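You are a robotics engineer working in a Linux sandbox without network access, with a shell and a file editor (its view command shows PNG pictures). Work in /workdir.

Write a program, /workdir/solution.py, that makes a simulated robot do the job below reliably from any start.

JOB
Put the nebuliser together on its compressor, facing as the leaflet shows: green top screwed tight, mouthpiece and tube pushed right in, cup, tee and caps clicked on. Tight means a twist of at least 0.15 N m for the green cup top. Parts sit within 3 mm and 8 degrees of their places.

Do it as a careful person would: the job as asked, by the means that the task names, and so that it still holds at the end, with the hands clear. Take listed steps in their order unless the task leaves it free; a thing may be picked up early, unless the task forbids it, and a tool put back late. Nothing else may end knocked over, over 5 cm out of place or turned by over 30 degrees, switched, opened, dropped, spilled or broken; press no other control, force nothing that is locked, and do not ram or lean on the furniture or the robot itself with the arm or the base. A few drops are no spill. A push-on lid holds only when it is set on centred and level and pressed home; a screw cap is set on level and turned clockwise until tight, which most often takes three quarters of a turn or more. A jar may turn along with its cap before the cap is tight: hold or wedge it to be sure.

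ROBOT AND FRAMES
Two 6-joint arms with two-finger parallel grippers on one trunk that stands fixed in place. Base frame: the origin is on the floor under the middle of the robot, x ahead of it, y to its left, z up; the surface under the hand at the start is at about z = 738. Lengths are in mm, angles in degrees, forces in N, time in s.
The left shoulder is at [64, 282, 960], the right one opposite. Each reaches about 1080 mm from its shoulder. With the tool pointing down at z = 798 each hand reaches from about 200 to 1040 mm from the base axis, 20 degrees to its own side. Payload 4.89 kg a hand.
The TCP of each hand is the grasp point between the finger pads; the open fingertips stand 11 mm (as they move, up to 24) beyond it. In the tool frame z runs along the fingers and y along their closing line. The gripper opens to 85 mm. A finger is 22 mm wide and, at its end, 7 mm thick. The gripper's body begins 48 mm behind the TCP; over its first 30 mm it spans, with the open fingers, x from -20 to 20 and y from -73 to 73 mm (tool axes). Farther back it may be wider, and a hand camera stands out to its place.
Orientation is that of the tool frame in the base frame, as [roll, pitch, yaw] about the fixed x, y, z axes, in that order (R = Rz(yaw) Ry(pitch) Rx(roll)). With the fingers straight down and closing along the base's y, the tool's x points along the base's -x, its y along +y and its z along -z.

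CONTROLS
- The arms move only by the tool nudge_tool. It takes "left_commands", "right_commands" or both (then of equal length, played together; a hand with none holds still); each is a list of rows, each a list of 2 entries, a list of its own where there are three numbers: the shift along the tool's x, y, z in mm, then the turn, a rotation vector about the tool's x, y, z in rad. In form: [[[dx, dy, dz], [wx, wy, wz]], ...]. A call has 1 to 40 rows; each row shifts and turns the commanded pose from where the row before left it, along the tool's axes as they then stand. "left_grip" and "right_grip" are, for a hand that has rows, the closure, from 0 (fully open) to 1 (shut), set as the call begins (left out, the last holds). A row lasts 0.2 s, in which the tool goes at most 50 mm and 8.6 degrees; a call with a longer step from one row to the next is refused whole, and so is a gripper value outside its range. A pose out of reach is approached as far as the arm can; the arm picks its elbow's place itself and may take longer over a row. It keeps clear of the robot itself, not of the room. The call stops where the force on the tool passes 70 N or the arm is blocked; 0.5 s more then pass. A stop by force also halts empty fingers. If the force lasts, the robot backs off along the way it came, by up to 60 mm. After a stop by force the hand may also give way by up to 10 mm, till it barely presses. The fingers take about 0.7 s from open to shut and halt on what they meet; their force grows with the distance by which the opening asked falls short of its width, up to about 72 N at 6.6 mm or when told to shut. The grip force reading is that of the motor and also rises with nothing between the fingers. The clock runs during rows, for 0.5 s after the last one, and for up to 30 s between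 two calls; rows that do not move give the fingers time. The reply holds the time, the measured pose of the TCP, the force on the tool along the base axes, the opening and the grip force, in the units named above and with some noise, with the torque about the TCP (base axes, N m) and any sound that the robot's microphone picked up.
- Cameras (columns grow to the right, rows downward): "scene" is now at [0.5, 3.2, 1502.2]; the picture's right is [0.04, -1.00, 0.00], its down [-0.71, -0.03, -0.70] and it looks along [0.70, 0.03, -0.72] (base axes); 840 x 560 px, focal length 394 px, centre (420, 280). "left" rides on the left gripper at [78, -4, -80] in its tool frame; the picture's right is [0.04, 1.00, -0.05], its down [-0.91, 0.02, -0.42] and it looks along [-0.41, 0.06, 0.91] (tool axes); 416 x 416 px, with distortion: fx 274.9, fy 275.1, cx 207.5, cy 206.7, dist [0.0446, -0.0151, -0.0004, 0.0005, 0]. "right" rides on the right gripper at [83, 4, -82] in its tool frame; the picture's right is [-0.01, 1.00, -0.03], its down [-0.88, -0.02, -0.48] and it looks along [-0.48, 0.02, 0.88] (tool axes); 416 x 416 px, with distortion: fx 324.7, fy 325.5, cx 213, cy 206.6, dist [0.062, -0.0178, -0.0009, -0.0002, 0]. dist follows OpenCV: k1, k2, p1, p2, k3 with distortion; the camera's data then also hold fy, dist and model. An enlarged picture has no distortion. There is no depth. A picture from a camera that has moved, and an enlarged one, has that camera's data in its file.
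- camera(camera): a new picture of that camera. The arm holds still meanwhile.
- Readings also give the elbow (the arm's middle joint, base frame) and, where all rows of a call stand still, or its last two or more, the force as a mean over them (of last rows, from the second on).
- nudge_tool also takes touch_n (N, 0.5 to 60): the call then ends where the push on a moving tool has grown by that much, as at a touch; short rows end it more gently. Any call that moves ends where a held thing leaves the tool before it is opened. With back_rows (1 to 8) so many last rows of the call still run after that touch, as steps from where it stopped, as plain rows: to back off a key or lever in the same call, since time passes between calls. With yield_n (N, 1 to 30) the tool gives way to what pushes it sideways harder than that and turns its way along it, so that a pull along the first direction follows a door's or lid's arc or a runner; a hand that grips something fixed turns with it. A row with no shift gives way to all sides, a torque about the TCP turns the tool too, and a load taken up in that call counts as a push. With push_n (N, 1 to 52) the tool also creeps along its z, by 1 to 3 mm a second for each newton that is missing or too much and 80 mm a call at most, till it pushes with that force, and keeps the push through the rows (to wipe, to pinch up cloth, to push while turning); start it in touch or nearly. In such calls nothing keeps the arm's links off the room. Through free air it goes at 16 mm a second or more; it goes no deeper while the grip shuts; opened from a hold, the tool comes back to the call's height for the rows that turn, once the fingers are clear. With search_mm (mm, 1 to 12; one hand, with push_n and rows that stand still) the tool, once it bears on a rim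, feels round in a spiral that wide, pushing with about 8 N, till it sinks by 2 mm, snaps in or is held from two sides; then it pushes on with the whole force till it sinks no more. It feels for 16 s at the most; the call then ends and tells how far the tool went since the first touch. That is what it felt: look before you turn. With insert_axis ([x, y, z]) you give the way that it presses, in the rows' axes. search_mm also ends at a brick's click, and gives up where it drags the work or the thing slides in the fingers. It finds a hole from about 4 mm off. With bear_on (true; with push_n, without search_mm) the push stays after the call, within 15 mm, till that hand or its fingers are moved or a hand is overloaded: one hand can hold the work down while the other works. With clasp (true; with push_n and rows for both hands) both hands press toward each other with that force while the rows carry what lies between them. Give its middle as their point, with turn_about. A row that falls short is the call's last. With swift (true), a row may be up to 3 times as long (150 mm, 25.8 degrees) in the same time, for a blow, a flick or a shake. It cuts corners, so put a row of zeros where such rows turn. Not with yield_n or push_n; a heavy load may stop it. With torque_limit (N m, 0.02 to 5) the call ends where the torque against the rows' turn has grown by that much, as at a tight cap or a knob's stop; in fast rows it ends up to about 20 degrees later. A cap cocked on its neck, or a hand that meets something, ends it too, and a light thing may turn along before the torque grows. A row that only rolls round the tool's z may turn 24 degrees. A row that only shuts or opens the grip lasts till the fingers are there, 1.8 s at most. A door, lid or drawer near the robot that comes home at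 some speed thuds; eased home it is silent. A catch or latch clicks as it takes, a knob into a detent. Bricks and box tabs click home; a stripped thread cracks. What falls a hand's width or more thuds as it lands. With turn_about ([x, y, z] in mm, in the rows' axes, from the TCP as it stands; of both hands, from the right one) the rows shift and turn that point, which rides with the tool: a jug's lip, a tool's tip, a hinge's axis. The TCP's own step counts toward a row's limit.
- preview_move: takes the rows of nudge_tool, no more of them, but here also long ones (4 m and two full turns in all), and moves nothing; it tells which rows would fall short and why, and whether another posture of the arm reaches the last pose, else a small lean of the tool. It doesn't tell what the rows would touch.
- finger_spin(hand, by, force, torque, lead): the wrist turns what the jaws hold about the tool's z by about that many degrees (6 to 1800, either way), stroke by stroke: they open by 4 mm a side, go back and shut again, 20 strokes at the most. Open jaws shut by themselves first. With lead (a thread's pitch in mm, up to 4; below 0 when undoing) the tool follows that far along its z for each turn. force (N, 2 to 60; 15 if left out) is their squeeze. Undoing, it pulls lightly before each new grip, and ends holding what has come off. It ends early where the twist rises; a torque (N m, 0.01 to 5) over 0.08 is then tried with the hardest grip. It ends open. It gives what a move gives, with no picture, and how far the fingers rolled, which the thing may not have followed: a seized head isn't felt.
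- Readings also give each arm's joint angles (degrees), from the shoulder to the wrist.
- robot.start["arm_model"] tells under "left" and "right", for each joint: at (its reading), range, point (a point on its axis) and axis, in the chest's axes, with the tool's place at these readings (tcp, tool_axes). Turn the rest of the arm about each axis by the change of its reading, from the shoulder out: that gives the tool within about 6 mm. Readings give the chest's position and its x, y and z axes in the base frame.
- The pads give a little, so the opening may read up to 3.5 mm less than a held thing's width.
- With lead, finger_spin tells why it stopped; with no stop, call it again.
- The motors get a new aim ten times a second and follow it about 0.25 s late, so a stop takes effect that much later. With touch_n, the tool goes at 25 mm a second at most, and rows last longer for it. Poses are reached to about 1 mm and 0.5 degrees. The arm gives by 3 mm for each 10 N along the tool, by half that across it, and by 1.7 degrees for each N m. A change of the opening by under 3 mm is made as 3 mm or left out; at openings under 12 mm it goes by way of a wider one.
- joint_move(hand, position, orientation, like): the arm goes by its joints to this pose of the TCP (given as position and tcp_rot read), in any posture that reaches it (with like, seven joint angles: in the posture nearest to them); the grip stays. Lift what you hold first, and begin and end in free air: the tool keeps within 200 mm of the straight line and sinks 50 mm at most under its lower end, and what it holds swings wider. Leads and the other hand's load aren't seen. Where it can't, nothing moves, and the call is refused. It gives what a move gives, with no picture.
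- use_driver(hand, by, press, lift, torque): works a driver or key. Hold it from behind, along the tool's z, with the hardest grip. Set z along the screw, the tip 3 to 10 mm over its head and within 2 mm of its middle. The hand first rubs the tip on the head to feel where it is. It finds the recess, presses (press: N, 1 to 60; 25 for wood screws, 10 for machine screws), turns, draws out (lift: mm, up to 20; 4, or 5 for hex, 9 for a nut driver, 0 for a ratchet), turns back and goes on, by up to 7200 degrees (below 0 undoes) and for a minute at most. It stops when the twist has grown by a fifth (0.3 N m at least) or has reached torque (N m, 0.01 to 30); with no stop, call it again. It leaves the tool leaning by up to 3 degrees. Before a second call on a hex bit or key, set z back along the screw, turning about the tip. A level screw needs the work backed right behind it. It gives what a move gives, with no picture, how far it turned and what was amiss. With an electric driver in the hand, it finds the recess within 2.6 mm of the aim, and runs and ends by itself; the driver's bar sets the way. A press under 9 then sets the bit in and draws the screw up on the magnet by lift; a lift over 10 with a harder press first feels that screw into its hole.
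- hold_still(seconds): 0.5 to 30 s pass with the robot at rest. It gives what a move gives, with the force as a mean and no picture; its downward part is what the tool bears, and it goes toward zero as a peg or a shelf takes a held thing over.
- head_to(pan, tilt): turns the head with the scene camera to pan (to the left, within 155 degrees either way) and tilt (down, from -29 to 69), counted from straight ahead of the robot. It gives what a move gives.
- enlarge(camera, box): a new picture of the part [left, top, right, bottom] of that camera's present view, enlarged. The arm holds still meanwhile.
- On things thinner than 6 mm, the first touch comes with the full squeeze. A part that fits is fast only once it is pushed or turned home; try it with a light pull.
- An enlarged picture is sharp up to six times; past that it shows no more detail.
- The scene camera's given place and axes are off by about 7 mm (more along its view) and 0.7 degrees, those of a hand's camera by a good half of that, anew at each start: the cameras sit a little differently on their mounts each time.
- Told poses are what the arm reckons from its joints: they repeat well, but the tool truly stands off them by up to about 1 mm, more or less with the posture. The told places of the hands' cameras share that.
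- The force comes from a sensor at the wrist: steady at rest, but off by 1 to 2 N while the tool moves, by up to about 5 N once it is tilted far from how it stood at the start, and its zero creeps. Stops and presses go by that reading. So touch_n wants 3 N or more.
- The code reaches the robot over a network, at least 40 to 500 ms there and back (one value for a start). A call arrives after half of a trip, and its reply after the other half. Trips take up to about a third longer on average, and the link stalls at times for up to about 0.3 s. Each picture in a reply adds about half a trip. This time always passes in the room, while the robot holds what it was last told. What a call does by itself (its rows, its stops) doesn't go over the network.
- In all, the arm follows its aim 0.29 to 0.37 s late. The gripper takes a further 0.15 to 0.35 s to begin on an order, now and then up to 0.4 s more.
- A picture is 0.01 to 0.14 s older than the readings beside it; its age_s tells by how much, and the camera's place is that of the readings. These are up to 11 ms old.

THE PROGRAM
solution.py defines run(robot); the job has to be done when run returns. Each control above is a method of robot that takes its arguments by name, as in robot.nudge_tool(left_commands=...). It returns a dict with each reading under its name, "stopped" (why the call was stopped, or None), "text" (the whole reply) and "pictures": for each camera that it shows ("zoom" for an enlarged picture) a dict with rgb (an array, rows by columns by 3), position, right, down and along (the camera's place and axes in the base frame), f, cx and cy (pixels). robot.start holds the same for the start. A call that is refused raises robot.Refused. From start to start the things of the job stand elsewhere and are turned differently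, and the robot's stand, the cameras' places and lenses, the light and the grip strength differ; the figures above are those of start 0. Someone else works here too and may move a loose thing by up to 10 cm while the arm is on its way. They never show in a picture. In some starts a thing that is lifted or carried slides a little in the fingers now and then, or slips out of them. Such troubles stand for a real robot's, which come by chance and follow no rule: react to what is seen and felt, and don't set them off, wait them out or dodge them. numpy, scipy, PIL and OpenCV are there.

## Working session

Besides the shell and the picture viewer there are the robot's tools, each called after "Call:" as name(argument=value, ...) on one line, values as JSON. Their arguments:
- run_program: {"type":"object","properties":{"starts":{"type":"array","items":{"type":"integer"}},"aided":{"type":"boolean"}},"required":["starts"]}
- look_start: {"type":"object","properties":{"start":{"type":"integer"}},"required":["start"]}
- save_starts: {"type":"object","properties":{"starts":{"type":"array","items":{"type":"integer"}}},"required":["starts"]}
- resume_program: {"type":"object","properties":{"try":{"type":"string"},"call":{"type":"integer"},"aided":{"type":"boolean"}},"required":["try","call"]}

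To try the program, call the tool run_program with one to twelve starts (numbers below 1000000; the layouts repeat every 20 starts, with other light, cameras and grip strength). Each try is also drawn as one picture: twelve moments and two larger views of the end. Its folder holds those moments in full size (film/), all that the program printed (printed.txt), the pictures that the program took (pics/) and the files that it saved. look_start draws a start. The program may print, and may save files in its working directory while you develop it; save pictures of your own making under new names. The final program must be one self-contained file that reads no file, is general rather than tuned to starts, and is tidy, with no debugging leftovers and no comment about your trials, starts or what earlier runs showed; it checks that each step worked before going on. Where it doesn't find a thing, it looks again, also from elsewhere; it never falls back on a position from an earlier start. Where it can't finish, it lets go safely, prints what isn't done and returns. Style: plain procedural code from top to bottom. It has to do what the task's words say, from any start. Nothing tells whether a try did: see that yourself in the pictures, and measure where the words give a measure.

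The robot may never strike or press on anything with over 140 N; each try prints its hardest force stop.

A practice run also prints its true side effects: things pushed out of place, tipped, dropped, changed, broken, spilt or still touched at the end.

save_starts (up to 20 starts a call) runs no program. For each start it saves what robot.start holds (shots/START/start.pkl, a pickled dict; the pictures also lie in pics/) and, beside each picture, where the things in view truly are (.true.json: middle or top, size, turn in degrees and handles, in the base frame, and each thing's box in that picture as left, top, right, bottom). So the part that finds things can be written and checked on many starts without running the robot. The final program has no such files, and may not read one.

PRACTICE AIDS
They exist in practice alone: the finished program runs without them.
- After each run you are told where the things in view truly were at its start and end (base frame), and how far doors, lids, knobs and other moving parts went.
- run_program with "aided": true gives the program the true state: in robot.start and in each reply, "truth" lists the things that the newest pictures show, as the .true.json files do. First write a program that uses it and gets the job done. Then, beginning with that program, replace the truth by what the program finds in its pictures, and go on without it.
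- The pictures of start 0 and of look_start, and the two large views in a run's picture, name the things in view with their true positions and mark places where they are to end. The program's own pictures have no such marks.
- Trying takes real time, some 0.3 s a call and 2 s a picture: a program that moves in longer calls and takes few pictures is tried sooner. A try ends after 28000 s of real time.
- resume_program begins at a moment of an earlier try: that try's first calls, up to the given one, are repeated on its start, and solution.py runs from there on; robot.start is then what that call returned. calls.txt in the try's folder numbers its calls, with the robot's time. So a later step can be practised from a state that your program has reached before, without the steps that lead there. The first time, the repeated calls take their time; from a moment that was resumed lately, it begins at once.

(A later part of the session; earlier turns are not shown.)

```bash
cd /workdir && cat dev/p1_arm.py && cat dev/p5_run.py
```

```text
# ---------------------------------------------------------------- the arms and what is in their way

def call(control, **arguments):
    """Use a control, keep its readings, and listen for parts that click on or pop off."""
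    reply = getattr(job['robot'], control)(**arguments)
    job['clicks due'] += ('pop' in reply['text']) - ('snap' in reply['text'])
    if 'left_position' in reply:
        job['readings'] = reply
    return reply


def reading(hand, name):
    return np.array(job['readings'][f'{hand}_{name}'], float)


def tool_pose(hand):
    return reading(hand, 'position'), Rotation.from_euler('xyz', reading(hand, 'tcp_rot'), degrees=True).as_matrix()


def arm_lengths(hand):
    model = job['robot'].start['arm_model'][hand]
    p, axis = np.array(model['point']), np.array(model['axis'])
    return {'base': p[0] + job['robot'].start['chest position'], 'offset': (p[5] - p[0]) @ axis[1],
            'upper': norm(np.cross(p[3] - p[1], axis[1])), 'fore': norm(p[4] - p[3]),
            'wrist': abs((p[6] - p[5]) @ axis[5]), 'tool': abs((model['tcp'] - p[5]) @ axis[6]),
            'range': np.array(model['range'])[[0, 1, 3, 4, 5, 6]]}


def posture(hand, pose):
    """Joint angles and the links as balls (x, y, z, radius) for a tool pose; None if out of reach."""
    arm, side, (P, R) = job['arm'][hand], SIDE[hand], pose
    z = R[:, 2]
    wrist = P - z * arm['tool']
    w = wrist - arm['base']
    if np.hypot(w[0], w[1]) < abs(arm['offset']) + 60:
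        return None
    heading = np.arctan2(w[1], w[0]) - np.arcsin(arm['offset'] / np.hypot(w[0], w[1]))
    ahead = np.array([np.cos(heading), np.sin(heading), 0])
    across = np.array([-ahead[1], ahead[0], 0])
    pitch = np.arctan2(-z @ ahead, -z[2])
    link = np.cos(pitch) * ahead - np.sin(pitch) * UP
    out, up = (w - arm['wrist'] * link) @ np.array([ahead, UP]).T
    cosine = (out ** 2 + up ** 2 - arm['upper'] ** 2 - arm['fore'] ** 2) / (2 * arm['upper'] * arm['fore'])
    if abs(cosine) > 0.975 or abs(z @ across) > 0.94:
        return None
    bend = np.arccos(cosine)
    lift = np.arctan2(out, up) - np.arctan2(arm['fore'] * np.sin(bend), arm['upper'] + arm['fore'] * cosine)
    angles = np.degrees([-side * heading, lift, bend, lift + bend - pitch, np.pi / 2 + np.arcsin(side * z @ across),
                         -side * np.arctan2(link @ R[:, 1], -link @ R[:, 0])])
    if np.any(angles < arm['range'][:, 0] + 6) or np.any(angles > arm['range'][:, 1] - 8):
        return None
    elbow = arm['base'] + arm['upper'] * (np.sin(lift) * ahead + np.cos(lift) * UP)
    fore_end = arm['base'] + out * ahead + up * UP
    balls = [(*(elbow + (fore_end - elbow) * t), 58) for t in np.linspace(0, 1, 7)]
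    balls += [(*(fore_end + across * arm['offset'] * t), 55) for t in (-0.2, 0.5, 1)]
    balls += [(*(wrist - link * (arm['wrist'] + 30)), 52), (*wrist, 55), (*(wrist - z * 30), 52)]
    return angles, np.array(balls)


def tip_reach(gap):
    """How far the fingertips stand beyond the TCP at this opening."""
    return np.interp(gap, [0, 25, 47, 65, 85], [24, 23.7, 21.7, 18, 11])


def hand_balls(pose, gap):
    """The gripper and its camera as balls."""
    half, tip = gap / 2, tip_reach(gap)
    finger = [(x, half + 3.5, tip - 3.6, 3.8) for x in (-7.5, 0, 7.5)]
    finger += [(x, half + 7, tip - back, 7.3) for x in (-4.5, 4.5) for back in (11, 19, 27, 35)]
    finger += [(0, half + 12, tip - 47, 14), (0, half + 23, tip - 50, 13), (0, half / 2 + 42, tip / 2 - 63, 17),
               (0, half / 2 + 12, -52, 19), (0, half / 4 + 50, -82, 17)]
    body = [(0, 0, -70, 22), (0, 24, -88, 22), (0, -24, -88, 22), (80, 0, -100, 25), (55, 2, -122, 15),
            (-42, 0, -100, 20)] + [(0, 0, z, 42) for z in (-130, -160, -190)]
    balls = np.vstack([finger, np.array(finger) * [1, -1, 1, 1], body])
    return np.c_[balls[:, :3] @ pose[1].T + pose[0], balls[:, 3]]


def size_of(name):
    """Length and greatest radius of a part."""
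    return np.max(SECTIONS[name] + (TEE_PEG if name == 'tee' else []), axis=0) * job['scale']


def middle_of(name, pose):
    return pose[0] + pose[1][:, 2] * size_of(name)[0] / 2


def blocks_of(name, pose):
    P, R = pose
    s = job['scale']
    if name == 'compressor':
        return [block(P + R @ CASE_MIDDLE * s, R, CASE_HALF * s - [8, 8, 0], 8),
                block(P + R @ [-41, -42, -14] * s, R, np.array([11, 30, 23]) * s),
                block(P + UP * 4 * s, R, [0, 0, 4 * s], 18.5 * s), block(P + UP * 10 * s, R, [0, 0, 10 * s], 5 * s),
                block(P + R @ SOCKET_AT * s, R, [0, 0, 9.5 * s], 12.5 * s)]
    if name == 'rack':
        pieces = [(UP * RACK_HALF, RACK_HALF), RACK_BAR]
        pieces += [((x, y, RACK_HEIGHT / 2), (3, 1.6, RACK_HEIGHT / 2)) for x, y in RACK_PEGS]
        return [block(P + R @ middle * s, R, np.array(half) * s) for middle, half in pieces]
    barrels = np.array([(12.9, 23.3), (20.7, 15.4), (37.9, 10.7)]) * s if name == 'top' else [size_of(name)]
    solids = [block(P + R[:, 2] * length / 2, R, [0, 0, length / 2], radius) for length, radius in barrels]
    if name == 'tee':
        solids.append(block(P + R[:, 2] * TEE_PIPE_HEIGHT * s, R[:, [1, 2, 0]], [0, 0, 31.1 * s], 14.2 * s))
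    return solids


def obstacles(but=()):
    things = [b for name, pose in job['poses'].items() if name not in but for b in blocks_of(name, pose)]
    return things + [b for name, b in job['room'].items() if name not in but]


def load_balls(hand, pose):
    if not job['held'][hand]:
        return np.zeros((0, 4))
    name, in_hand = job['held'][hand]
    return np.array([(*(middle + axes[:, 2] * t * max(half[2] - 0.6 * radius, 0)), radius * 1.1)
                     for middle, axes, half, radius in blocks_of(name, compose(pose, in_hand))
                     for t in np.linspace(-1, 1, 5)])


def arm_balls(hand, pose, gap):
    found = posture(hand, pose)
    return None if found is None else np.vstack([hand_balls(pose, gap), found[1]])


def whole_arm(hand):
    """An arm as it stands, with what it holds."""
    pose, gap = job['aim'][hand], reading(hand, 'finger_gap')
    balls = arm_balls(hand, pose, gap)
    return np.vstack([hand_balls(pose, gap) if balls is None else balls, load_balls(hand, pose)])


def ball_gap(a, b):
    return (norm(a[:, None, :3] - b[None, :, :3]) - a[:, None, 3] - b[None, :, 3]).min()


def room_left(points, solids):
    """The distance of each point from the nearest of the blocks."""
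    middle, axes, half, radius = map(np.array, zip(*solids))
    return block_distance((middle[:, None], axes, half[:, None], radius[:, None]), points).min(0)


def clearance(hand, pose, gap=None, but=(), loaded=False):
    """Least distance of the arm in this pose from the room, the things and the other arm."""
    balls = arm_balls(hand, pose, reading(hand, 'finger_gap') if gap is None else gap)
    if balls is None:
        return -999.0
    balls[:, 3] += np.clip(balls[:, 3] - 10, 0, 45) * 0.3
    over_table = (balls[:, 2] - balls[:, 3])[balls[:, 3] > 10].min() - job['table']
    if loaded:
        balls = np.vstack([balls, load_balls(hand, pose)])
    return min(over_table, (room_left(balls[:, :3], obstacles(but)) - balls[:, 3]).min(),
               ball_gap(balls, whole_arm(OTHER[hand])) - 10)


# ---------------------------------------------------------------- moving

def commands(hand, poses):
    steps = [compose(inverse(a), b) for a, b in zip([job['aim'][hand]] + poses, poses)]
    return {f'{hand}_commands': [[P.tolist(), rotvec(R).tolist()] for P, R in steps]}


def send(hand, poses, **options):
    """Take the tool through poses, a row each."""
    while poses:
        batch, poses = poses[:40], poses[40:]
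        reply = call('nudge_tool', **commands(hand, batch), **options)
        job['aim'][hand] = batch[-1]
        astray = norm(reading(hand, 'wrist_force')) < 7 and apart(job['aim'][hand], tool_pose(hand)) > 8
        if reply['stopped'] or 'push_n' in options or astray:
            job['aim'][hand] = tool_pose(hand)
        if 'left the tool' in (reply['stopped'] or ''):
            if job['held'][hand]:
                name, job['held'][hand] = job['held'][hand][0], None
                raise Setback(f'the {name} slipped out of the fingers')
            poses = batch[np.argmin([apart(pose, job['aim'][hand]) for pose in batch]):] + poses
        elif reply['stopped']:
            break
    return reply


def line(a, b, step=45.0, degrees=7.5):
    w = rotvec(b[1] @ a[1].T)
    n = int(max(norm(b[0] - a[0]) / step, np.degrees(norm(w)) / degrees)) + 1
    return [(a[0] + (b[0] - a[0]) * t, rotation(w * t) @ a[1]) for t in np.arange(1, n + 1) / n]


def glide(hand, pose, step=20.0, **options):
    return send(hand, line(job['aim'][hand], pose, step), **options)


def shift(hand, by, step=20.0, **options):
    return glide(hand, shifted(job['aim'][hand], by), step, **options)


def stay(hand, rows=2, **options):
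    return send(hand, [job['aim'][hand]] * rows, **options)


def set_gap(hand, gap):
    return stay(hand, 1, **{f'{hand}_grip': float(np.clip(1 - gap / FULL_GAP, 0, 1))})


def settle(hand, pose, within=0.45):
    """Go straight to a pose and trim what the joints' friction leaves over."""
    glide(hand, pose)
    for _ in range(4):
        P, R = tool_pose(hand)
        w = rotvec(pose[1] @ R.T)
        if norm(pose[0] - P) < within and norm(w) < 0.008:
            break
        glide(hand, (job['aim'][hand][0] + (pose[0] - P) * 0.7, rotation(w * 0.5) @ job['aim'][hand][1]))


def backed(pose, by):
    return shifted(pose, -pose[1][:, 2] * by)


def tare(hand):
    stay(hand, 3)
    job['tare'][hand] = reading(hand, 'wrist_force'), reading(hand, 'wrist_torque')


def felt(hand):
    return reading(hand, 'wrist_force') - job['tare'][hand][0]


def give(hand, force):
    """How far the arm gives under a force."""
    z = job['aim'][hand][1][:, 2]
    return 0.16 * force + 0.2 * z * (force @ z)


def hold_against():
    """Bring a bracing hand back along the compressor to where it took hold, bearing down a little."""
    for hand, place in job['bracing'].items():
        way = job['poses']['compressor'][1][:, 0]
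        for _ in range(3):
            off, force = (place - tool_pose(hand)[0]) @ way, felt(hand)
            if abs(off) > 0.6:
                aside = force - way * (force @ way) - 4 * UP
                shift(hand, give(hand, way * np.clip(7 * off, -8, 8) + 0.4 * aside))


def ease(hand):
    """Give way till the tool hardly presses; against a bracing hand, only as fast as that can follow."""
    for _ in range(16 if job['bracing'] else 8):
        force = felt(hand)
        if norm(force) < 2.5:
            break
        shift(hand, give(hand, force * min(8 / norm(force), 1) if job['bracing'] else force), 4)
        hold_against()
    job['aim'][hand] = tool_pose(hand)


def advance(hand, goal, way, most, beyond):
    """Push toward a pose in small steps, yielding sideways, up to a force or a click; gives how far short it ends."""
    due = job['clicks due']
    for _ in range(60):
        to_go, force = goal[0] - tool_pose(hand)[0], felt(hand)
        short, thrust = to_go @ way, -force @ way
        if short < -beyond or thrust > most or job['clicks due'] < due:
            break
        aside = force + way * thrust
        trim = 0.08 * aside if norm(aside) > 2 else 0.4 * (to_go - way * short)
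        shift(hand, way * (2.5 if 10 < thrust < most - 10 and not job['bracing'] else 1.5) + trim)
        hold_against()
    return short


def leg(hand, a, b):
    """A straight way between two poses, with the roll going the way round that the wrist allows."""
    ends = [posture(hand, pose) for pose in (a, b)]
    if None in ends:
        return None if ends[1] is None else line(a, b)
    tilt = rotvec(swing(a[1][:, 2], b[1][:, 2]))
    roll = np.degrees(rotvec((rotation(tilt) @ a[1]).T @ b[1])[2])
    by_joints = SIDE[hand] * ((ends[1][0][0] - ends[0][0][0]) - (ends[1][0][5] - ends[0][0][5]))
    roll += 360 * np.round((by_joints - roll) / 360)
    step = 30 if job['held'][hand] else 45
    n = int(max(norm(b[0] - a[0]) / step, np.hypot(np.degrees(norm(tilt)), roll) / 8)) + 1
    return [(a[0] + (b[0] - a[0]) * t, rotation(tilt * t) @ a[1] @ turn(UP, roll * t)) for t in np.arange(1, n + 1) / n]


def ways_out(hand, pose):
    """Poses by which the hand may leave a pose or come to it: above it, behind it, or toward the arm's side or base."""
    rises = np.unique(np.maximum(job['table'] + np.arange(60, 350, 70) - pose[0][2], 0))
    inward = unit((job['arm'][hand]['base'] - pose[0]) * [1, 1, 0])
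    aside = [EY * SIDE[hand] * 150 + UP * 50, inward * 80 + UP * 160]
    return [shifted(pose, by) for by in [*np.outer(rises, UP), *aside]] + [backed(pose, 150)]


def in_reach(hand, poses):
    every = len(poses) // 40 + 1
    return 'fall short' not in call('preview_move', **commands(hand, poses[::-every][::-1]))['text']


def route(hand, goal, margin=25):
    """The shortest clear way to a pose: straight, or by detours at its ends, or round by the arm's resting place."""
    here = job['aim'][hand]
    ends = [(pose[0], min(clearance(hand, pose, loaded=True) - 3, 10)) for pose in (here, goal)]
    ways = [[here, goal]] + [[here, out, *via, back, goal] for via in ([], [resting_pose(hand)])
                             for out in ways_out(hand, here) for back in ways_out(hand, goal)]
    for way in sorted(ways, key=lambda way: norm(np.diff([P for P, _ in way], axis=0)).sum() + len(way)):
        legs = [leg(hand, a, b) for a, b in zip(way, way[1:])]
        if None in legs:
            continue
        poses = [pose for part in legs for pose in part]
        if all(clearance(hand, pose, loaded=True) > min(margin, *(c + 0.1 * norm((pose[0] - P)[:2]) for P, c in ends))
               for pose in poses) and in_reach(hand, poses):
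            return poses
    return None


def travel(hand, goal):
    for _ in range(3):
        poses = route(hand, goal) or route(hand, goal, 10)
        if poses is None:
            raise Setback(f'no clear way for the {hand} hand')
        reply = send(hand, poses)
        if reply['stopped']:
            raise Setback(f"the {hand} hand was stopped: {reply['stopped']}")
        if norm(tool_pose(hand)[0] - goal[0]) < 4.5:
            return
        job['aim'][hand] = tool_pose(hand)
    raise Setback(f'the {hand} hand fell short')


def resting_pose(hand):
    return np.array([400.0, 300 * SIDE[hand] - 30, job['table'] + 420]), pointing_down()


def rest(hand):
    """Draw an arm back, after the other one has made room if it is in the way."""
    other = OTHER[hand]
    if apart(job['aim'][hand], resting_pose(hand)) > 20:
        if not job['held'][other] and not route(hand, resting_pose(hand)):
            travel(other, shifted(resting_pose(other), UP * 130 + EY * SIDE[other] * 40))
        travel(hand, resting_pose(hand))


# ---------------------------------------------------------------- the job

def begin(robot):
    job.clear()
    job.update({'robot': robot, 'readings': robot.start, 'scale': 1.0, 'table': 738.0, 'measured': False,
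                'in place': False, 'clicks due': 0, 'bracing': {}, 'failed': [], 'trying': [], 'fussy': True,
                'poses': {}, 'done': [], 'held': dict.fromkeys(HANDS), 'tare': {}, 'table colour': {},
                'camera error': {camera: np.zeros(6) for camera in HANDS + ('scene',)}})
    job['table top'] = block(EX * 600, np.eye(3), [200, 350, 2000])
    job['room'] = {'table': block(UP * (job['table'] - 50), np.eye(3), [1500, 1500, 50])}
    job['shapes'] = {name: make_shape(name) for name in [*SEATS, 'compressor', 'rack']}
    job['shapes']['built'] = job['shapes']['compressor']
    job['arm'] = {hand: arm_lengths(hand) for hand in HANDS}
    job['aim'] = {hand: tool_pose(hand) for hand in HANDS}
    job['lens'] = {camera: as_shot(camera, picture) for camera, picture in robot.start['pictures'].items()}
    job['mount'] = {hand: compose(inverse(tool_pose(hand)), job['lens'][hand]['told']) for hand in HANDS}


def survey():
    """Empty the hands and see where everything is."""
    for hand in HANDS:
        if job['held'][hand]:
            put_aside(hand)
    scene = overview()
    if not job['measured']:
        find_room(scene)
        measure_compressor(scene)
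        scene = overview()
        correct_head(scene)
        find_room(scene)
        if 'leaflet' in job['room']:
            middle, axes, half, _ = job['room']['leaflet']
            find_leaflet(wide_view(middle - axes[:, 2] * half[2] - EX * 40))
        find_rack(scene)
        job['measured'] = True
    else:
        check_compressor(scene)
    take_stock(scene)


def put_on(name):
    """Put a part on, or finish that if it is already on its seat."""
    if name not in job['poses']:
        raise Setback(f'the {name} is not found')
    again = started(name)
    if again and name != 'top' and name not in SIDEWAYS:
        press(name)
    else:
        hand = take_seated(name) if again else bring(name)
        if name in SIDEWAYS:
            push_in(hand, again)
        else:
            slide_on(hand)
        if name == 'top':
            screw(hand, again)
        let_go(hand)
        if job['clicks due'] > 0:
            press('cap' if name in SIDEWAYS else name)
    inspect(name)
    if name in ROLLING:
        square_up(name)
    if job['fussy'] and job['clicks due'] > 0:
        raise Setback('no click was heard')
    job['done'].append(name)
    job['shapes']['built'] = make_shape('compressor', job['done'])


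def persevere(step):
    """Try a step, after a new look round whenever it fails and less fussily in the end; tells if it worked."""
    job['failed'], job['clicks due'] = [], int(step in CLICKING)
    for attempt in range(10):
        job['trying'], job['fussy'] = [], attempt < 3
        try:
            if attempt or not job['measured']:
                survey()
            if step in SEATS:
                put_on(step)
            else:
                retighten()
            return True
        except (Setback, job['robot'].Refused) as setback:
            print(f'{step}: {setback}')
            job['failed'] += job['trying']
    return False


def run(robot):
    begin(robot)
    call('head_to', pan=0, tilt=48)
    steps = [*SEATS, 'last check of the top']
    while steps and persevere(steps[0]):
        steps.pop(0)
    for hand in HANDS:
        with suppress(Setback, robot.Refused):
            if job['held'][hand]:
                put_aside(hand)
        with suppress(Setback, robot.Refused):
            rest(hand)
    print('Not done: ' + ', '.join(steps) if steps else 'The nebuliser is put together.')
```

```bash
cd /workdir && cat dev/p4_hand.py
```

```text
# ---------------------------------------------------------------- choosing a grip

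def lean_of(R):
    return angle(R[:, 2], -UP)


def strain(hand, pose):
    """How awkward a pose is for an arm."""
    away = (pose[0] - job['arm'][hand]['base']) * [1, 1, 0]
    return 0.2 * lean_of(pose[1]) + 0.015 * angle(pose[1][:, 1], np.cross(UP, away)) + 0.01 * norm(away)


def grips(name):
    """Ways to close the fingers on a part as it lies: the tool's axes, the width and the points to cover."""
    P, R = job['poses'][name]
    for closing, width, a, b in HOLDS[name]:
        stretch = P + np.linspace(a, b, 25) @ R.T * job['scale']
        across = unit(np.cross(R[:, 2], UP + EX * 0.01)) if closing is None else R @ closing
        for y, roll, lean in product((across, -across), range(-90, 90, 15) if closing is None else [0],
                                     (0, 6, -6, 12, -12, 24, -24, 36, -36, 44, -44, 52, -52, 60, -60)):
            T = turn(R[:, 2], roll) @ turn(y, lean) @ tool_axes(y * y[2] - UP, y)
            if lean_of(T) < 62 and abs(T[2, 1]) < 0.55:
                yield T, width * job['scale'], stretch


def bites(T, width, stretch, floors):
    """Places for the fingertips that stay above the floors (normal, level), with their merit, the best first."""
    length, along, z = norm(stretch[-1] - stretch[0]), unit(stretch[-1] - stretch[0]), T[:, 2]
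    middle = stretch.mean(0)
    stations = np.arange(-(length // 6) - 1, length // 6 + 2) * 3
    tips = (middle + stations[:, None, None] * along + np.array([[7.5], [5], [2.5]]) * z).reshape(-1, 3)
    for up, level in floors:
        lacking = level + 1.8 + 11 * abs(T[:, 0] @ up) + (width / 2 + 12) * abs(T[:, 1] @ up) - tips @ up
        tips -= z * np.maximum(lacking, 0)[:, None] / max(-z @ up, 0.1)
    q = (stretch - tips[:, None]) @ T
    inset = np.minimum(14 - np.abs(q[..., 0]), np.minimum(-q[..., 2], 37 + q[..., 2]))
    hold = np.clip(inset / 6, 0, 1).mean(1) * length
    merits = 10 * np.log(np.clip(hold, 0.1, min(0.7 * length, 22))) - 0.1 * norm(tips - middle)
    distinct = {tuple(np.round(tips[i])): (merits[i], tips[i]) for i in np.argsort(-merits) if hold[i] > 1.2}
    return list(distinct.values())


def room_for(hand, name, pose, gap, but=()):
    """The clearance of the hand at a part and on its ways in and out, as far as it matters."""
    room = 8
    for there in (pose, backed(pose, 20), backed(pose, 50), shifted(pose, UP * 25), shifted(pose, UP * 60)):
        room = min(room, clearance(hand, there, gap, (name, 'table') + but))
        if room < 1:
            break
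    return room


def braces(hand, name):
    """Grasps on the end of the tee's pipe that is opposite a part's seat, easiest first, with the room they need."""
    out, width = seat_of(name)[1][:, 2], PIPE_WIDTH * job['scale']
    point, across = on_compressor(-27 * SIDEWAYS[name], 0, SEATS[name][0]), np.cross(out, UP)
    found = []
    for roll, (lean, side) in product((0, 20, -20, 40, -40, 60, -60),
                                      ((0, -1), (15, -1), (30, -1), (45, -1), (60, -1), (60, 1), (75, 1))):
        T = turn(out, roll) @ turn(across, lean) @ tool_axes(-UP, across * side)
        grasp = backed((point, T), tip_reach(width) - 7)
        if all(clearance(hand, backed(grasp, back), width + 10, (name,)) > 2 for back in (0, 25, 50)):
            balls = arm_balls(hand, grasp, width + 10)
            way_in = [balls[balls[:, 3] > 15] + np.r_[(UP + 3 * SIDE[hand] * EY) * rise - T[:, 2] * 50, 0]
                      for rise in (0, 25, 50)]
            found.append((grasp, np.vstack([balls] + way_in)))
    return sorted(found, key=lambda option: strain(hand, option[0]))


def plan(name, goals, seating):
    """The best way (hand, grasp, width, goal) to take a part to one of the poses that goals(tool axes) gives."""
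    pose = job['poses'][name]
    points, options = points_of(name, pose), []
    most_lean = 62 if not seating else 2 if name == 'top' else 26
    under = tuple(part for part in job['done'] if seating and name not in SIDEWAYS and
                  norm((seat_of(part)[0] - seat_of(name)[0])[:2]) < 5)
    for T, width, stretch in grips(name):
        ends = [(goal, (goal[0], goal[1] @ pose[1].T @ T)) for goal in goals(T)]
        ends = [(goal, tool) for goal, tool in ends if lean_of(tool[1]) < most_lean]
        if not ends:
            continue
        up = pose[1] @ ends[0][0][1][2]
        floors = [(UP, points[:, 2].min())]
        if not seating or name not in SIDEWAYS:
            floors.append((up, (points @ up).min() + (SUNK.get(name, 0) * job['scale'] if seating else -0.5)))
        places = bites(T, width, stretch, floors)[:30 if name in SIDEWAYS else 2]
        for hand in HANDS:
            easiest = sorted(ends, key=lambda end: strain(hand, end[1]))[:12]
            failures = sum(side == hand and norm(rotvec(axes.T @ pose[1].T @ T)) < 0.7 for side, axes in job['failed'])
            cost = strain(hand, (pose[0], T)) + strain(hand, easiest[0][1]) + 3 * failures
            options += [(merit - cost, hand, backed((tip, T), tip_reach(width)), width, easiest)
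                        for merit, tip in places if failures < CHANCES]
    helpers = {hand: braces(OTHER[hand], name) for hand in HANDS if seating and name in SIDEWAYS}
    best, best_merit = None, -np.inf
    for merit, hand, grasp, width, ends in sorted(options, key=lambda option: -option[0]):
        if merit <= best_merit:
            break
        room = room_for(hand, name, grasp, width + 10)
        merit -= 1.5 * (8 - room)
        for goal, _ in ends if room >= 1 and merit > best_merit else []:
            tool = compose(goal, compose(inverse(pose), grasp))
            hover = shifted(tool, goal[1][:, 2] * 40 * seating + UP * 60)
            if posture(hand, hover) and room_for(hand, name, tool, width + 10, under) >= 1:
                between = max([0] + [ball_gap(balls, arm_balls(hand, tool, width + 10))
                                     for _, balls in helpers[hand]]) if helpers else 50
                if between > 20 and merit - 0.3 * max(50 - between, 0) > best_merit:
                    best, best_merit = (hand, grasp, width, goal), merit - 0.3 * max(50 - between, 0)
                break
    return best


def free_spot(name, near):
    """A roomy place on the table that both hands reach well."""
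    spots = GRID[::10, ::10].reshape(-1, 3) + UP * job['table']
    room = np.minimum(room_left(spots + UP * 10, obstacles((name, 'table'))), 130) + np.minimum(on_table(spots), 170)
    return spots[np.argmax(room - 0.3 * norm(spots[:, :2] - [540, np.clip(near[1], -150, 150)]))]


def laid_down(name, R, T, tip, spot):
    """Poses on spot for a part now turned R in a tool turned T, with its axis tip degrees from upright."""
    heading = unit((R[:, 2] + 0.01 * R[2, 2] * T[:, 2]) * [1, 1, 0] + EX * 1e-6)
    R = swing(R[:, 2], UP * np.cos(np.radians(tip)) + heading * np.sin(np.radians(tip))) @ R
    P = set_on(name, R, spot)[0] - spot
    return [compose((spot, turn(UP, yaw)), (P, R)) for yaw in range(0, 360, 30)]


def resting_tip(name, R):
    """The angle from upright at which a part that is turned about so rests on the table."""
    tip = min(RESTING[name], key=lambda tip: abs(tip - angle(R[:, 2], UP)))
    if name in SIDEWAYS and tip % 180:
        return 101 if name == 'mouthpiece' and abs(R[2, 0]) < 0.35 else 90
    return tip


def plan_seating(name):
    P, R = seat_of(name)
    seats = [(P, R @ turn(UP, a)) for a in range(0, 360, 180 if name in FACING else 15)]
    return plan(name, lambda T: seats, True)


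def plan_righting(name):
    """A way to put a part on a free spot, up to a quarter turn nearer to how it is to sit."""
    P, R = job['poses'][name]
    spot, tip = free_spot(name, P), resting_tip(name, R)
    if tip == {'mouthpiece': 101, 'tube': 90}.get(name, 0):
        return None
    if name == 'mouthpiece':
        flat = [set_on(name, turn(UP, yaw) @ turn(EX, 101) @ turn(UP, roll), spot)
                for yaw in range(0, 360, 30) for roll in (0, 180)]
        way = plan(name, lambda T: flat, False)
        if way or tip == 0:
            return way
    return plan(name, lambda T: laid_down(name, R, T, 0 if 0 < tip < 110 else 90, spot), False)


def plan_fetching(name):
    """A way to put a part on a free spot as it lies, turned so that the work on it can go on from there."""
    P, R = job['poses'][name]
    goals, failed, job['failed'] = [], job['failed'], []
    for goal in laid_down(name, R, pointing_down(), resting_tip(name, R), free_spot(name, P)):
        job['poses'][name] = goal
        if plan_seating(name) or plan_righting(name):
            goals.append(goal)
    job['poses'][name], job['failed'] = (P, R), failed
    way = plan(name, lambda T: goals, False)
    if not way:
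        raise Setback(f'no hand can get at the {name}')
    return way


# ---------------------------------------------------------------- handling

def part_view(hand, name, pose):
    length, radius = size_of(name)
    return close_up(hand, middle_of(name, pose), np.hypot(length, 2 * radius) + 30)


def close_on(hand, name, grasp, width):
    """Feel the way in from just behind a grasp, and close the fingers there."""
    tare(hand)
    glide(hand, backed(grasp, 2), 5, touch_n=5)
    if norm(felt(hand)) < 5 and norm(tool_pose(hand)[0] - grasp[0]) < 7:
        settle(hand, grasp)
        set_gap(hand, width - (9 if name in SIDEWAYS or name == 'tee' else 5.5))
        if -4 < reading(hand, 'finger_gap') - width < 2.5:
            return
        set_gap(hand, width + 10)
    glide(hand, backed(grasp, 50))
    raise Setback(f'the fingers got no hold of the {name}')


def take(name, hand, grasp, width):
    """Take hold of a part, and measure how it sits in the fingers."""
    grip = hand, job['poses'][name][1].T @ grasp[1]
    rest(OTHER[hand])
    set_gap(hand, width + 10)
    job['trying'] = [grip] * CHANCES  # a grip that the hand can't get to is given up at once
    travel(hand, backed(grasp, 50))
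    job['trying'] = [grip]
    pose = job['poses'].pop(name)
    seen, share = fit(name, pose, [part_view(hand, name, pose)], FINE, LEVEL)
    if share < 0.45:
        raise Setback(f'the {name} is not where it was')
    close_on(hand, name, shifted(grasp, middle_of(name, seen) - middle_of(name, pose)), width)
    freedom = (LEVEL, np.eye(3)) if abs(pose[1][2, 2]) > 0.996 else (PINCHED, grasp[1])
    job['held'][hand] = name, compose(inverse(tool_pose(hand)), seen)
    seen, _ = fit(name, seen, [part_view(hand, name, seen)], FINE, *freedom)
    job['held'][hand] = name, compose(inverse(tool_pose(hand)), seen)


def has_slid(hand):
    """Whether the held part has shifted much in the fingers. Its place in them is taken anew if another fits better."""
    name, in_hand = job['held'][hand]
    shots = [part_view(hand, name, compose(tool_pose(hand), in_hand))]
    tool = tool_pose(hand)
    pose = compose(tool, in_hand)
    seen, share = pose, fit(name, pose, shots, FINE[-1:])[1]
    for spreads, firm in ((FINE, PINCHED), (COARSE, SLID)):
        other, better = fit(name, pose, shots, spreads, firm, tool[1])
        if better > share + 0.1:
            seen, share = other, better
    slid = share < 0.5 or apart(pose, seen) > 4.5
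    if name in ROLLING:
        rolled = fit(name, seen, shots, FINE * 2, SEATED, seen[1])[0][1]
        seen = seen[0], swing(rolled[:, 2], seen[1][:, 2]) @ rolled
    job['held'][hand] = name, compose(inverse(tool), seen)
    return slid


def tool_for(hand, goal):
    return compose(goal, inverse(job['held'][hand][1]))


def let_go(hand):
    ease(hand)
    if job['held'][hand]:
        name, in_hand = job['held'][hand]
        job['poses'][name], job['held'][hand] = compose(tool_pose(hand), in_hand), None
    set_gap(hand, reading(hand, 'finger_gap') + 11)
    glide(hand, backed(job['aim'][hand], 50), 12)


def set_down(hand, goal):
    """Set the held part on the table by touch, and see how it has come to rest."""
    name = job['held'][hand][0]
    travel(hand, shifted(tool_for(hand, goal), UP * 35))
    has_slid(hand)
    glide(hand, shifted(tool_for(hand, goal), UP * 14), 4)
    tare(hand)
    advance(hand, tool_for(hand, goal), -UP, 2.5, 5)
    let_go(hand)
    if not examine(name, foot_of(name, goal), 15):
        del job['poses'][name]
        raise Setback(f'the {name} did not stay where it was put')


def put_aside(hand):
    """Leave the held part on its seat or a free spot, or else, if there is no way to one, right under the hand."""
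    name, in_hand = job['held'][hand]
    P, R = compose(tool_pose(hand), in_hand)
    if on_seat(name, (P, R)):
        return let_go(hand)
    with suppress(Setback):
        rest(OTHER[hand])
    goal = max((goal for near in (P, resting_pose(hand)[0])
                for goal in laid_down(name, R, tool_pose(hand)[1], resting_tip(name, R), free_spot(name, near))),
               key=lambda goal: 5 * room_for(hand, name, tool_for(hand, goal), None)
               - strain(hand, tool_for(hand, goal)))
    under = set_on(name, R, np.r_[middle_of(name, (P, R))[:2], job['table']])
    shut_in = not route(hand, shifted(tool_for(hand, goal), UP * 35), 10)
    set_down(hand, under if shut_in and room_for(hand, name, tool_for(hand, under), None) > 0 else goal)


def hold_before(hand, before, away):
    """Carry the held part near to its seat, and see that it is still held as it was."""
    name = job['held'][hand][0]
    travel(hand, shifted(tool_for(hand, compose(seat_of(name), before)), away))
    if has_slid(hand) and job['fussy']:
        raise Setback(f'the {name} slid in the fingers')


def bring(name):
    """Get a part into a hand, over the table if it has to be turned, and hold it just before its seat."""
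    for _ in range(5):
        for hand in HANDS:
            rest(hand)
        way = plan_seating(name)
        hand, grasp, width, goal = way or plan_righting(name) or plan_fetching(name)
        take(name, hand, grasp, width)
        shift(hand, UP * 40, 10)
        if way:
            break
        set_down(hand, goal)
        job['failed'] = []  # in a new place every grip gets a new chance
    else:
        raise Setback(f'the {name} could not be turned the right way')
    before = UP * (SEATS[name][1] * job['scale'] + 5), seat_of(name)[1].T @ goal[1]
    hold_before(hand, before, goal[1][:, 2] * 12 + UP * 60 if name in SIDEWAYS else UP * 50)
    if name in SIDEWAYS:
        follow_compressor([look_from(OTHER[hand], on_compressor(0, 0, 60), 220, 0, 10, 220)])
        hold_before(hand, before, goal[1][:, 2] * 12)
    else:
        follow_compressor([compressor_view(hand)])
    settle(hand, tool_for(hand, compose(seat_of(name), before)))
    tare(hand)
    return hand


def way_home(hand):
    """The tool's pose with the held part slid right home, and the direction of that."""
    name, in_hand = job['held'][hand]
    way = -seat_of(name)[1][:, 2]
    return shifted(tool_pose(hand), way * ((seat_of(name)[0] - compose(tool_pose(hand), in_hand)[0]) @ way)), way


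def push(hand, most):
    """Push the held part toward its place, up to a force; gives how far short it ends."""
    return advance(hand, *way_home(hand), most, 5)


def feel_round(hand):
    """Feel for the opening with a part that has landed on its rim."""
    ease(hand)
    stay(hand, 5, push_n=12, search_mm=5, insert_axis=(way_home(hand)[1] @ job['aim'][hand][1]).tolist())


def withdraw(hand, start):
    """Give up on a part that won't go on, and draw it clear without letting go."""
    ease(hand)
    glide(hand, shifted(start, -15 * way_home(hand)[1]), 4)
    raise Setback(f"the {job['held'][hand][0]} did not slide onto its seat")


def slide_on(hand):
    """Slide the held part down onto its seat with a light push."""
    start, left_over = job['aim'][hand], SEATS[job['held'][hand][0]][2] * job['scale']
    short = push(hand, 7)
    if short > left_over:
        short = push(hand, 14)
    if short > left_over:
        feel_round(hand)
        short = push(hand, 14)
    if short > left_over or short < -5:
        withdraw(hand, start)


def from_above(point, gap, yaws, leans=(0,)):
    """The hand and the pose that get the fingertips to a point most easily; leaning, they get their low edge there."""
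    options = []
    for hand, yaw, lean in product(HANDS, yaws, leans):
        R = pointing_down(yaw, lean)
        pose = point - R @ [11 * np.sign(lean), 0, tip_reach(gap)], R
        room = min(clearance(hand, shifted(pose, UP * rise), gap, tuple(job['poses'])) for rise in (0, 50))
        cost = strain(hand, pose) + 3 * lean + 0.05 * norm(pose[0] - job['aim'][hand][0]) - min(room, 10)
        options.append((cost, hand, pose))
    return min(options, key=lambda option: option[0])[1:]


def press(name):
    """Press a part home with the fingertips, till it clicks if a click is due."""
    gap = 28 * job['scale'] if name == 'cup' else 2
    short = max(job['poses'][name][0][2] - seat_of(name)[0][2], 0)
    hand, home = from_above(seat_of(name)[0] + UP * size_of(name)[0], gap, range(-90, 91, 30), (0, 10, 20))
    rest(OTHER[hand])
    travel(hand, backed(home, short + 30))
    set_gap(hand, gap)
    settle(hand, backed(home, short + 3))
    tare(hand)
    advance(hand, home, -UP, FIRM if name in CLICKING or job['clicks due'] > 0 else 10, 6)
    ease(hand)
    shift(hand, UP * 40)


def take_seated(name):
    """Take hold of a part that is on its seat; gives the hand."""
    for hand in HANDS:
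        rest(hand)
    way = plan(name, lambda T: [job['poses'][name]], True)
    if not way:
        raise Setback(f'no hand can get at the {name}')
    take(name, *way[:3])
    return way[0]


def askew(name):
    """How far a seated part is turned about its axis from facing as the leaflet shows."""
    x, y, _ = job['poses'][name][1][:, 0] @ seat_of(name)[1]
    return (np.degrees(np.arctan2(y, x)) + 90) % 180 - 90


def square_up(name):
    """Turn a seated part straight if it is askew."""
    P, off = job['poses'][name][0], askew(name)
    if abs(off) > 4:
        hand = take_seated(name)
        straight = compose((P, turn(seat_of(name)[1][:, 2], -off)), shifted(job['aim'][hand], -P))
        send(hand, line(job['aim'][hand], straight, degrees=1), torque_limit=0.25)
        let_go(hand)
        inspect(name)
    if abs(askew(name)) > 6:
        raise Setback(f'the {name} is askew')


def twist(hand):
    return (reading(hand, 'wrist_torque') - job['tare'][hand][1])[2]


def roll(hand, degrees, step, **options):
    P, R = job['aim'][hand]
    angles = np.linspace(0, degrees, int(abs(degrees) / step) + 1)[1:]
    return send(hand, [(P, R @ turn(UP, a)) for a in angles] + [(P, R @ turn(UP, degrees))] * 2, **options)


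def tighten(hand, degrees):
    """Twist clockwise by single degrees, till the top is tight or the compressor turns along; tells if it is tight.

    The hand bears down meanwhile, which holds the compressor to the table.
    """
    advance(hand, tool_pose(hand), -UP, 10, 3)
    twists = [0, twist(hand)]
    while len(twists) < degrees + 2 and twists[-1] < TIGHT and not 0.3 < twists[-1] < max(twists[:-1]) + 0.01:
        roll(hand, 1, 1)
        twists.append(twist(hand))
    return max(twists) > 0.2


def screw(hand, again):
    """Turn the held top clockwise, stroke by stroke, till it is tight; one that has stuck is first eased back."""
    width = reading(hand, 'finger_gap')
    if again:
        roll(hand, -60, 6)
    for _ in range(36):
        if -SIDE[hand] * reading(hand, 'joint angles')[6] > 90:
            ease(hand)
            set_gap(hand, width + 12)
            roll(hand, -180, 20)
            set_gap(hand, width - 6)
        if (roll(hand, 30, 2.5, push_n=10, torque_limit=0.2)['stopped'] or twist(hand) > 0.15) and tighten(hand, 11):
            return
    let_go(hand)
    raise Setback('the top did not get tight')


def retighten():
    """Make sure that the top is still tight, by a twist of the tee, with which it turns."""
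    width, (x, y, _) = PIPE_WIDTH * job['scale'], job['poses']['compressor'][1][:, 0]
    yaw = np.degrees(np.arctan2(y, x))
    height = SEATS['tube'][0] - 7
    hand, grasp = from_above(on_compressor(0, 0, height), width, (yaw, yaw + 180))
    rest(OTHER[hand])
    set_gap(hand, width + 12)
    travel(hand, backed(grasp, 50))
    follow_compressor([compressor_view(hand)])
    close_on(hand, 'tee', (on_compressor(0, 0, height) + UP * tip_reach(width), grasp[1]), width)
    start, tight = job['aim'][hand], tighten(hand, 7)
    if not tight:
        glide(hand, start)
    let_go(hand)
    if not tight or job['clicks due'] > 0:
        press('cap')
        raise Setback('the top or the tee has come loose')


def brace(hand, name):
    """Hold the tee, clear of the other hand, so that the compressor can't slide or tip when a part is pushed in."""
    width = PIPE_WIDTH * job['scale']
    other = arm_balls(OTHER[hand], way_home(OTHER[hand])[0], 40)
    set_gap(hand, width + 10)
    for grasp, balls in sorted(braces(hand, name), key=lambda option: -min(ball_gap(option[1], other), 42)):
        if ball_gap(balls, other) > 14 and route(hand, backed(grasp, 50)):
            travel(hand, backed(grasp, 50))
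            return close_on(hand, 'tee', grasp, width)
    raise Setback('no hand can hold the tee')


def push_in(hand, again):
    """Push the held part right into the tee while the other hand holds against it."""
    name, start = job['held'][hand][0], job['aim'][hand]
    brace(OTHER[hand], name)
    job['bracing'] = {OTHER[hand]: tool_pose(OTHER[hand])[0]}
    try:
        if push(hand, 22) > SEATS[name][2] * job['scale']:
            feel_round(hand)
        if (push(hand, 28) > 0.8 or again) and push(hand, FIRM - 5) > 8:
            withdraw(hand, start)
        ease(hand)
    finally:
        job['bracing'] = {}
        let_go(OTHER[hand])


def inspect(name):
    """See that a part sits in its place."""
    point = middle_of(name, seat_of(name))
    hand = min(HANDS, key=lambda hand: norm(job['aim'][hand][0] - point))
    shots = two_views(hand, point, 200, 10)
    follow_compressor(shots)
    (P, R), (home, axes) = job['poses'][name], seat_of(name)
    out = axes[:, 2]
    fits = [fit(name, (home + out * short, swing(R[:, 2], out) @ R), shots, firm=SEATED, axes=axes)
            for short in (0, (P - home) @ out)]
    loose, share = fit(name, (P, R), shots)
    pose, share = max(fits + [(loose, share - 0.1)], key=lambda result: result[1])
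    if share < 0.4:
        del job['poses'][name]
        raise Setback(f'the {name} is not seen on its seat')
    job['poses'][name] = straightened(name, pose)
    P, R = compose(inverse(seat_of(name)), pose)
    if P[2] > 1.8 or norm(middle_of(name, pose) - middle_of(name, seat_of(name))) > 2.7 or angle(R[:, 2], UP) > 6:
        raise Setback(f'the {name} is not right home')
```

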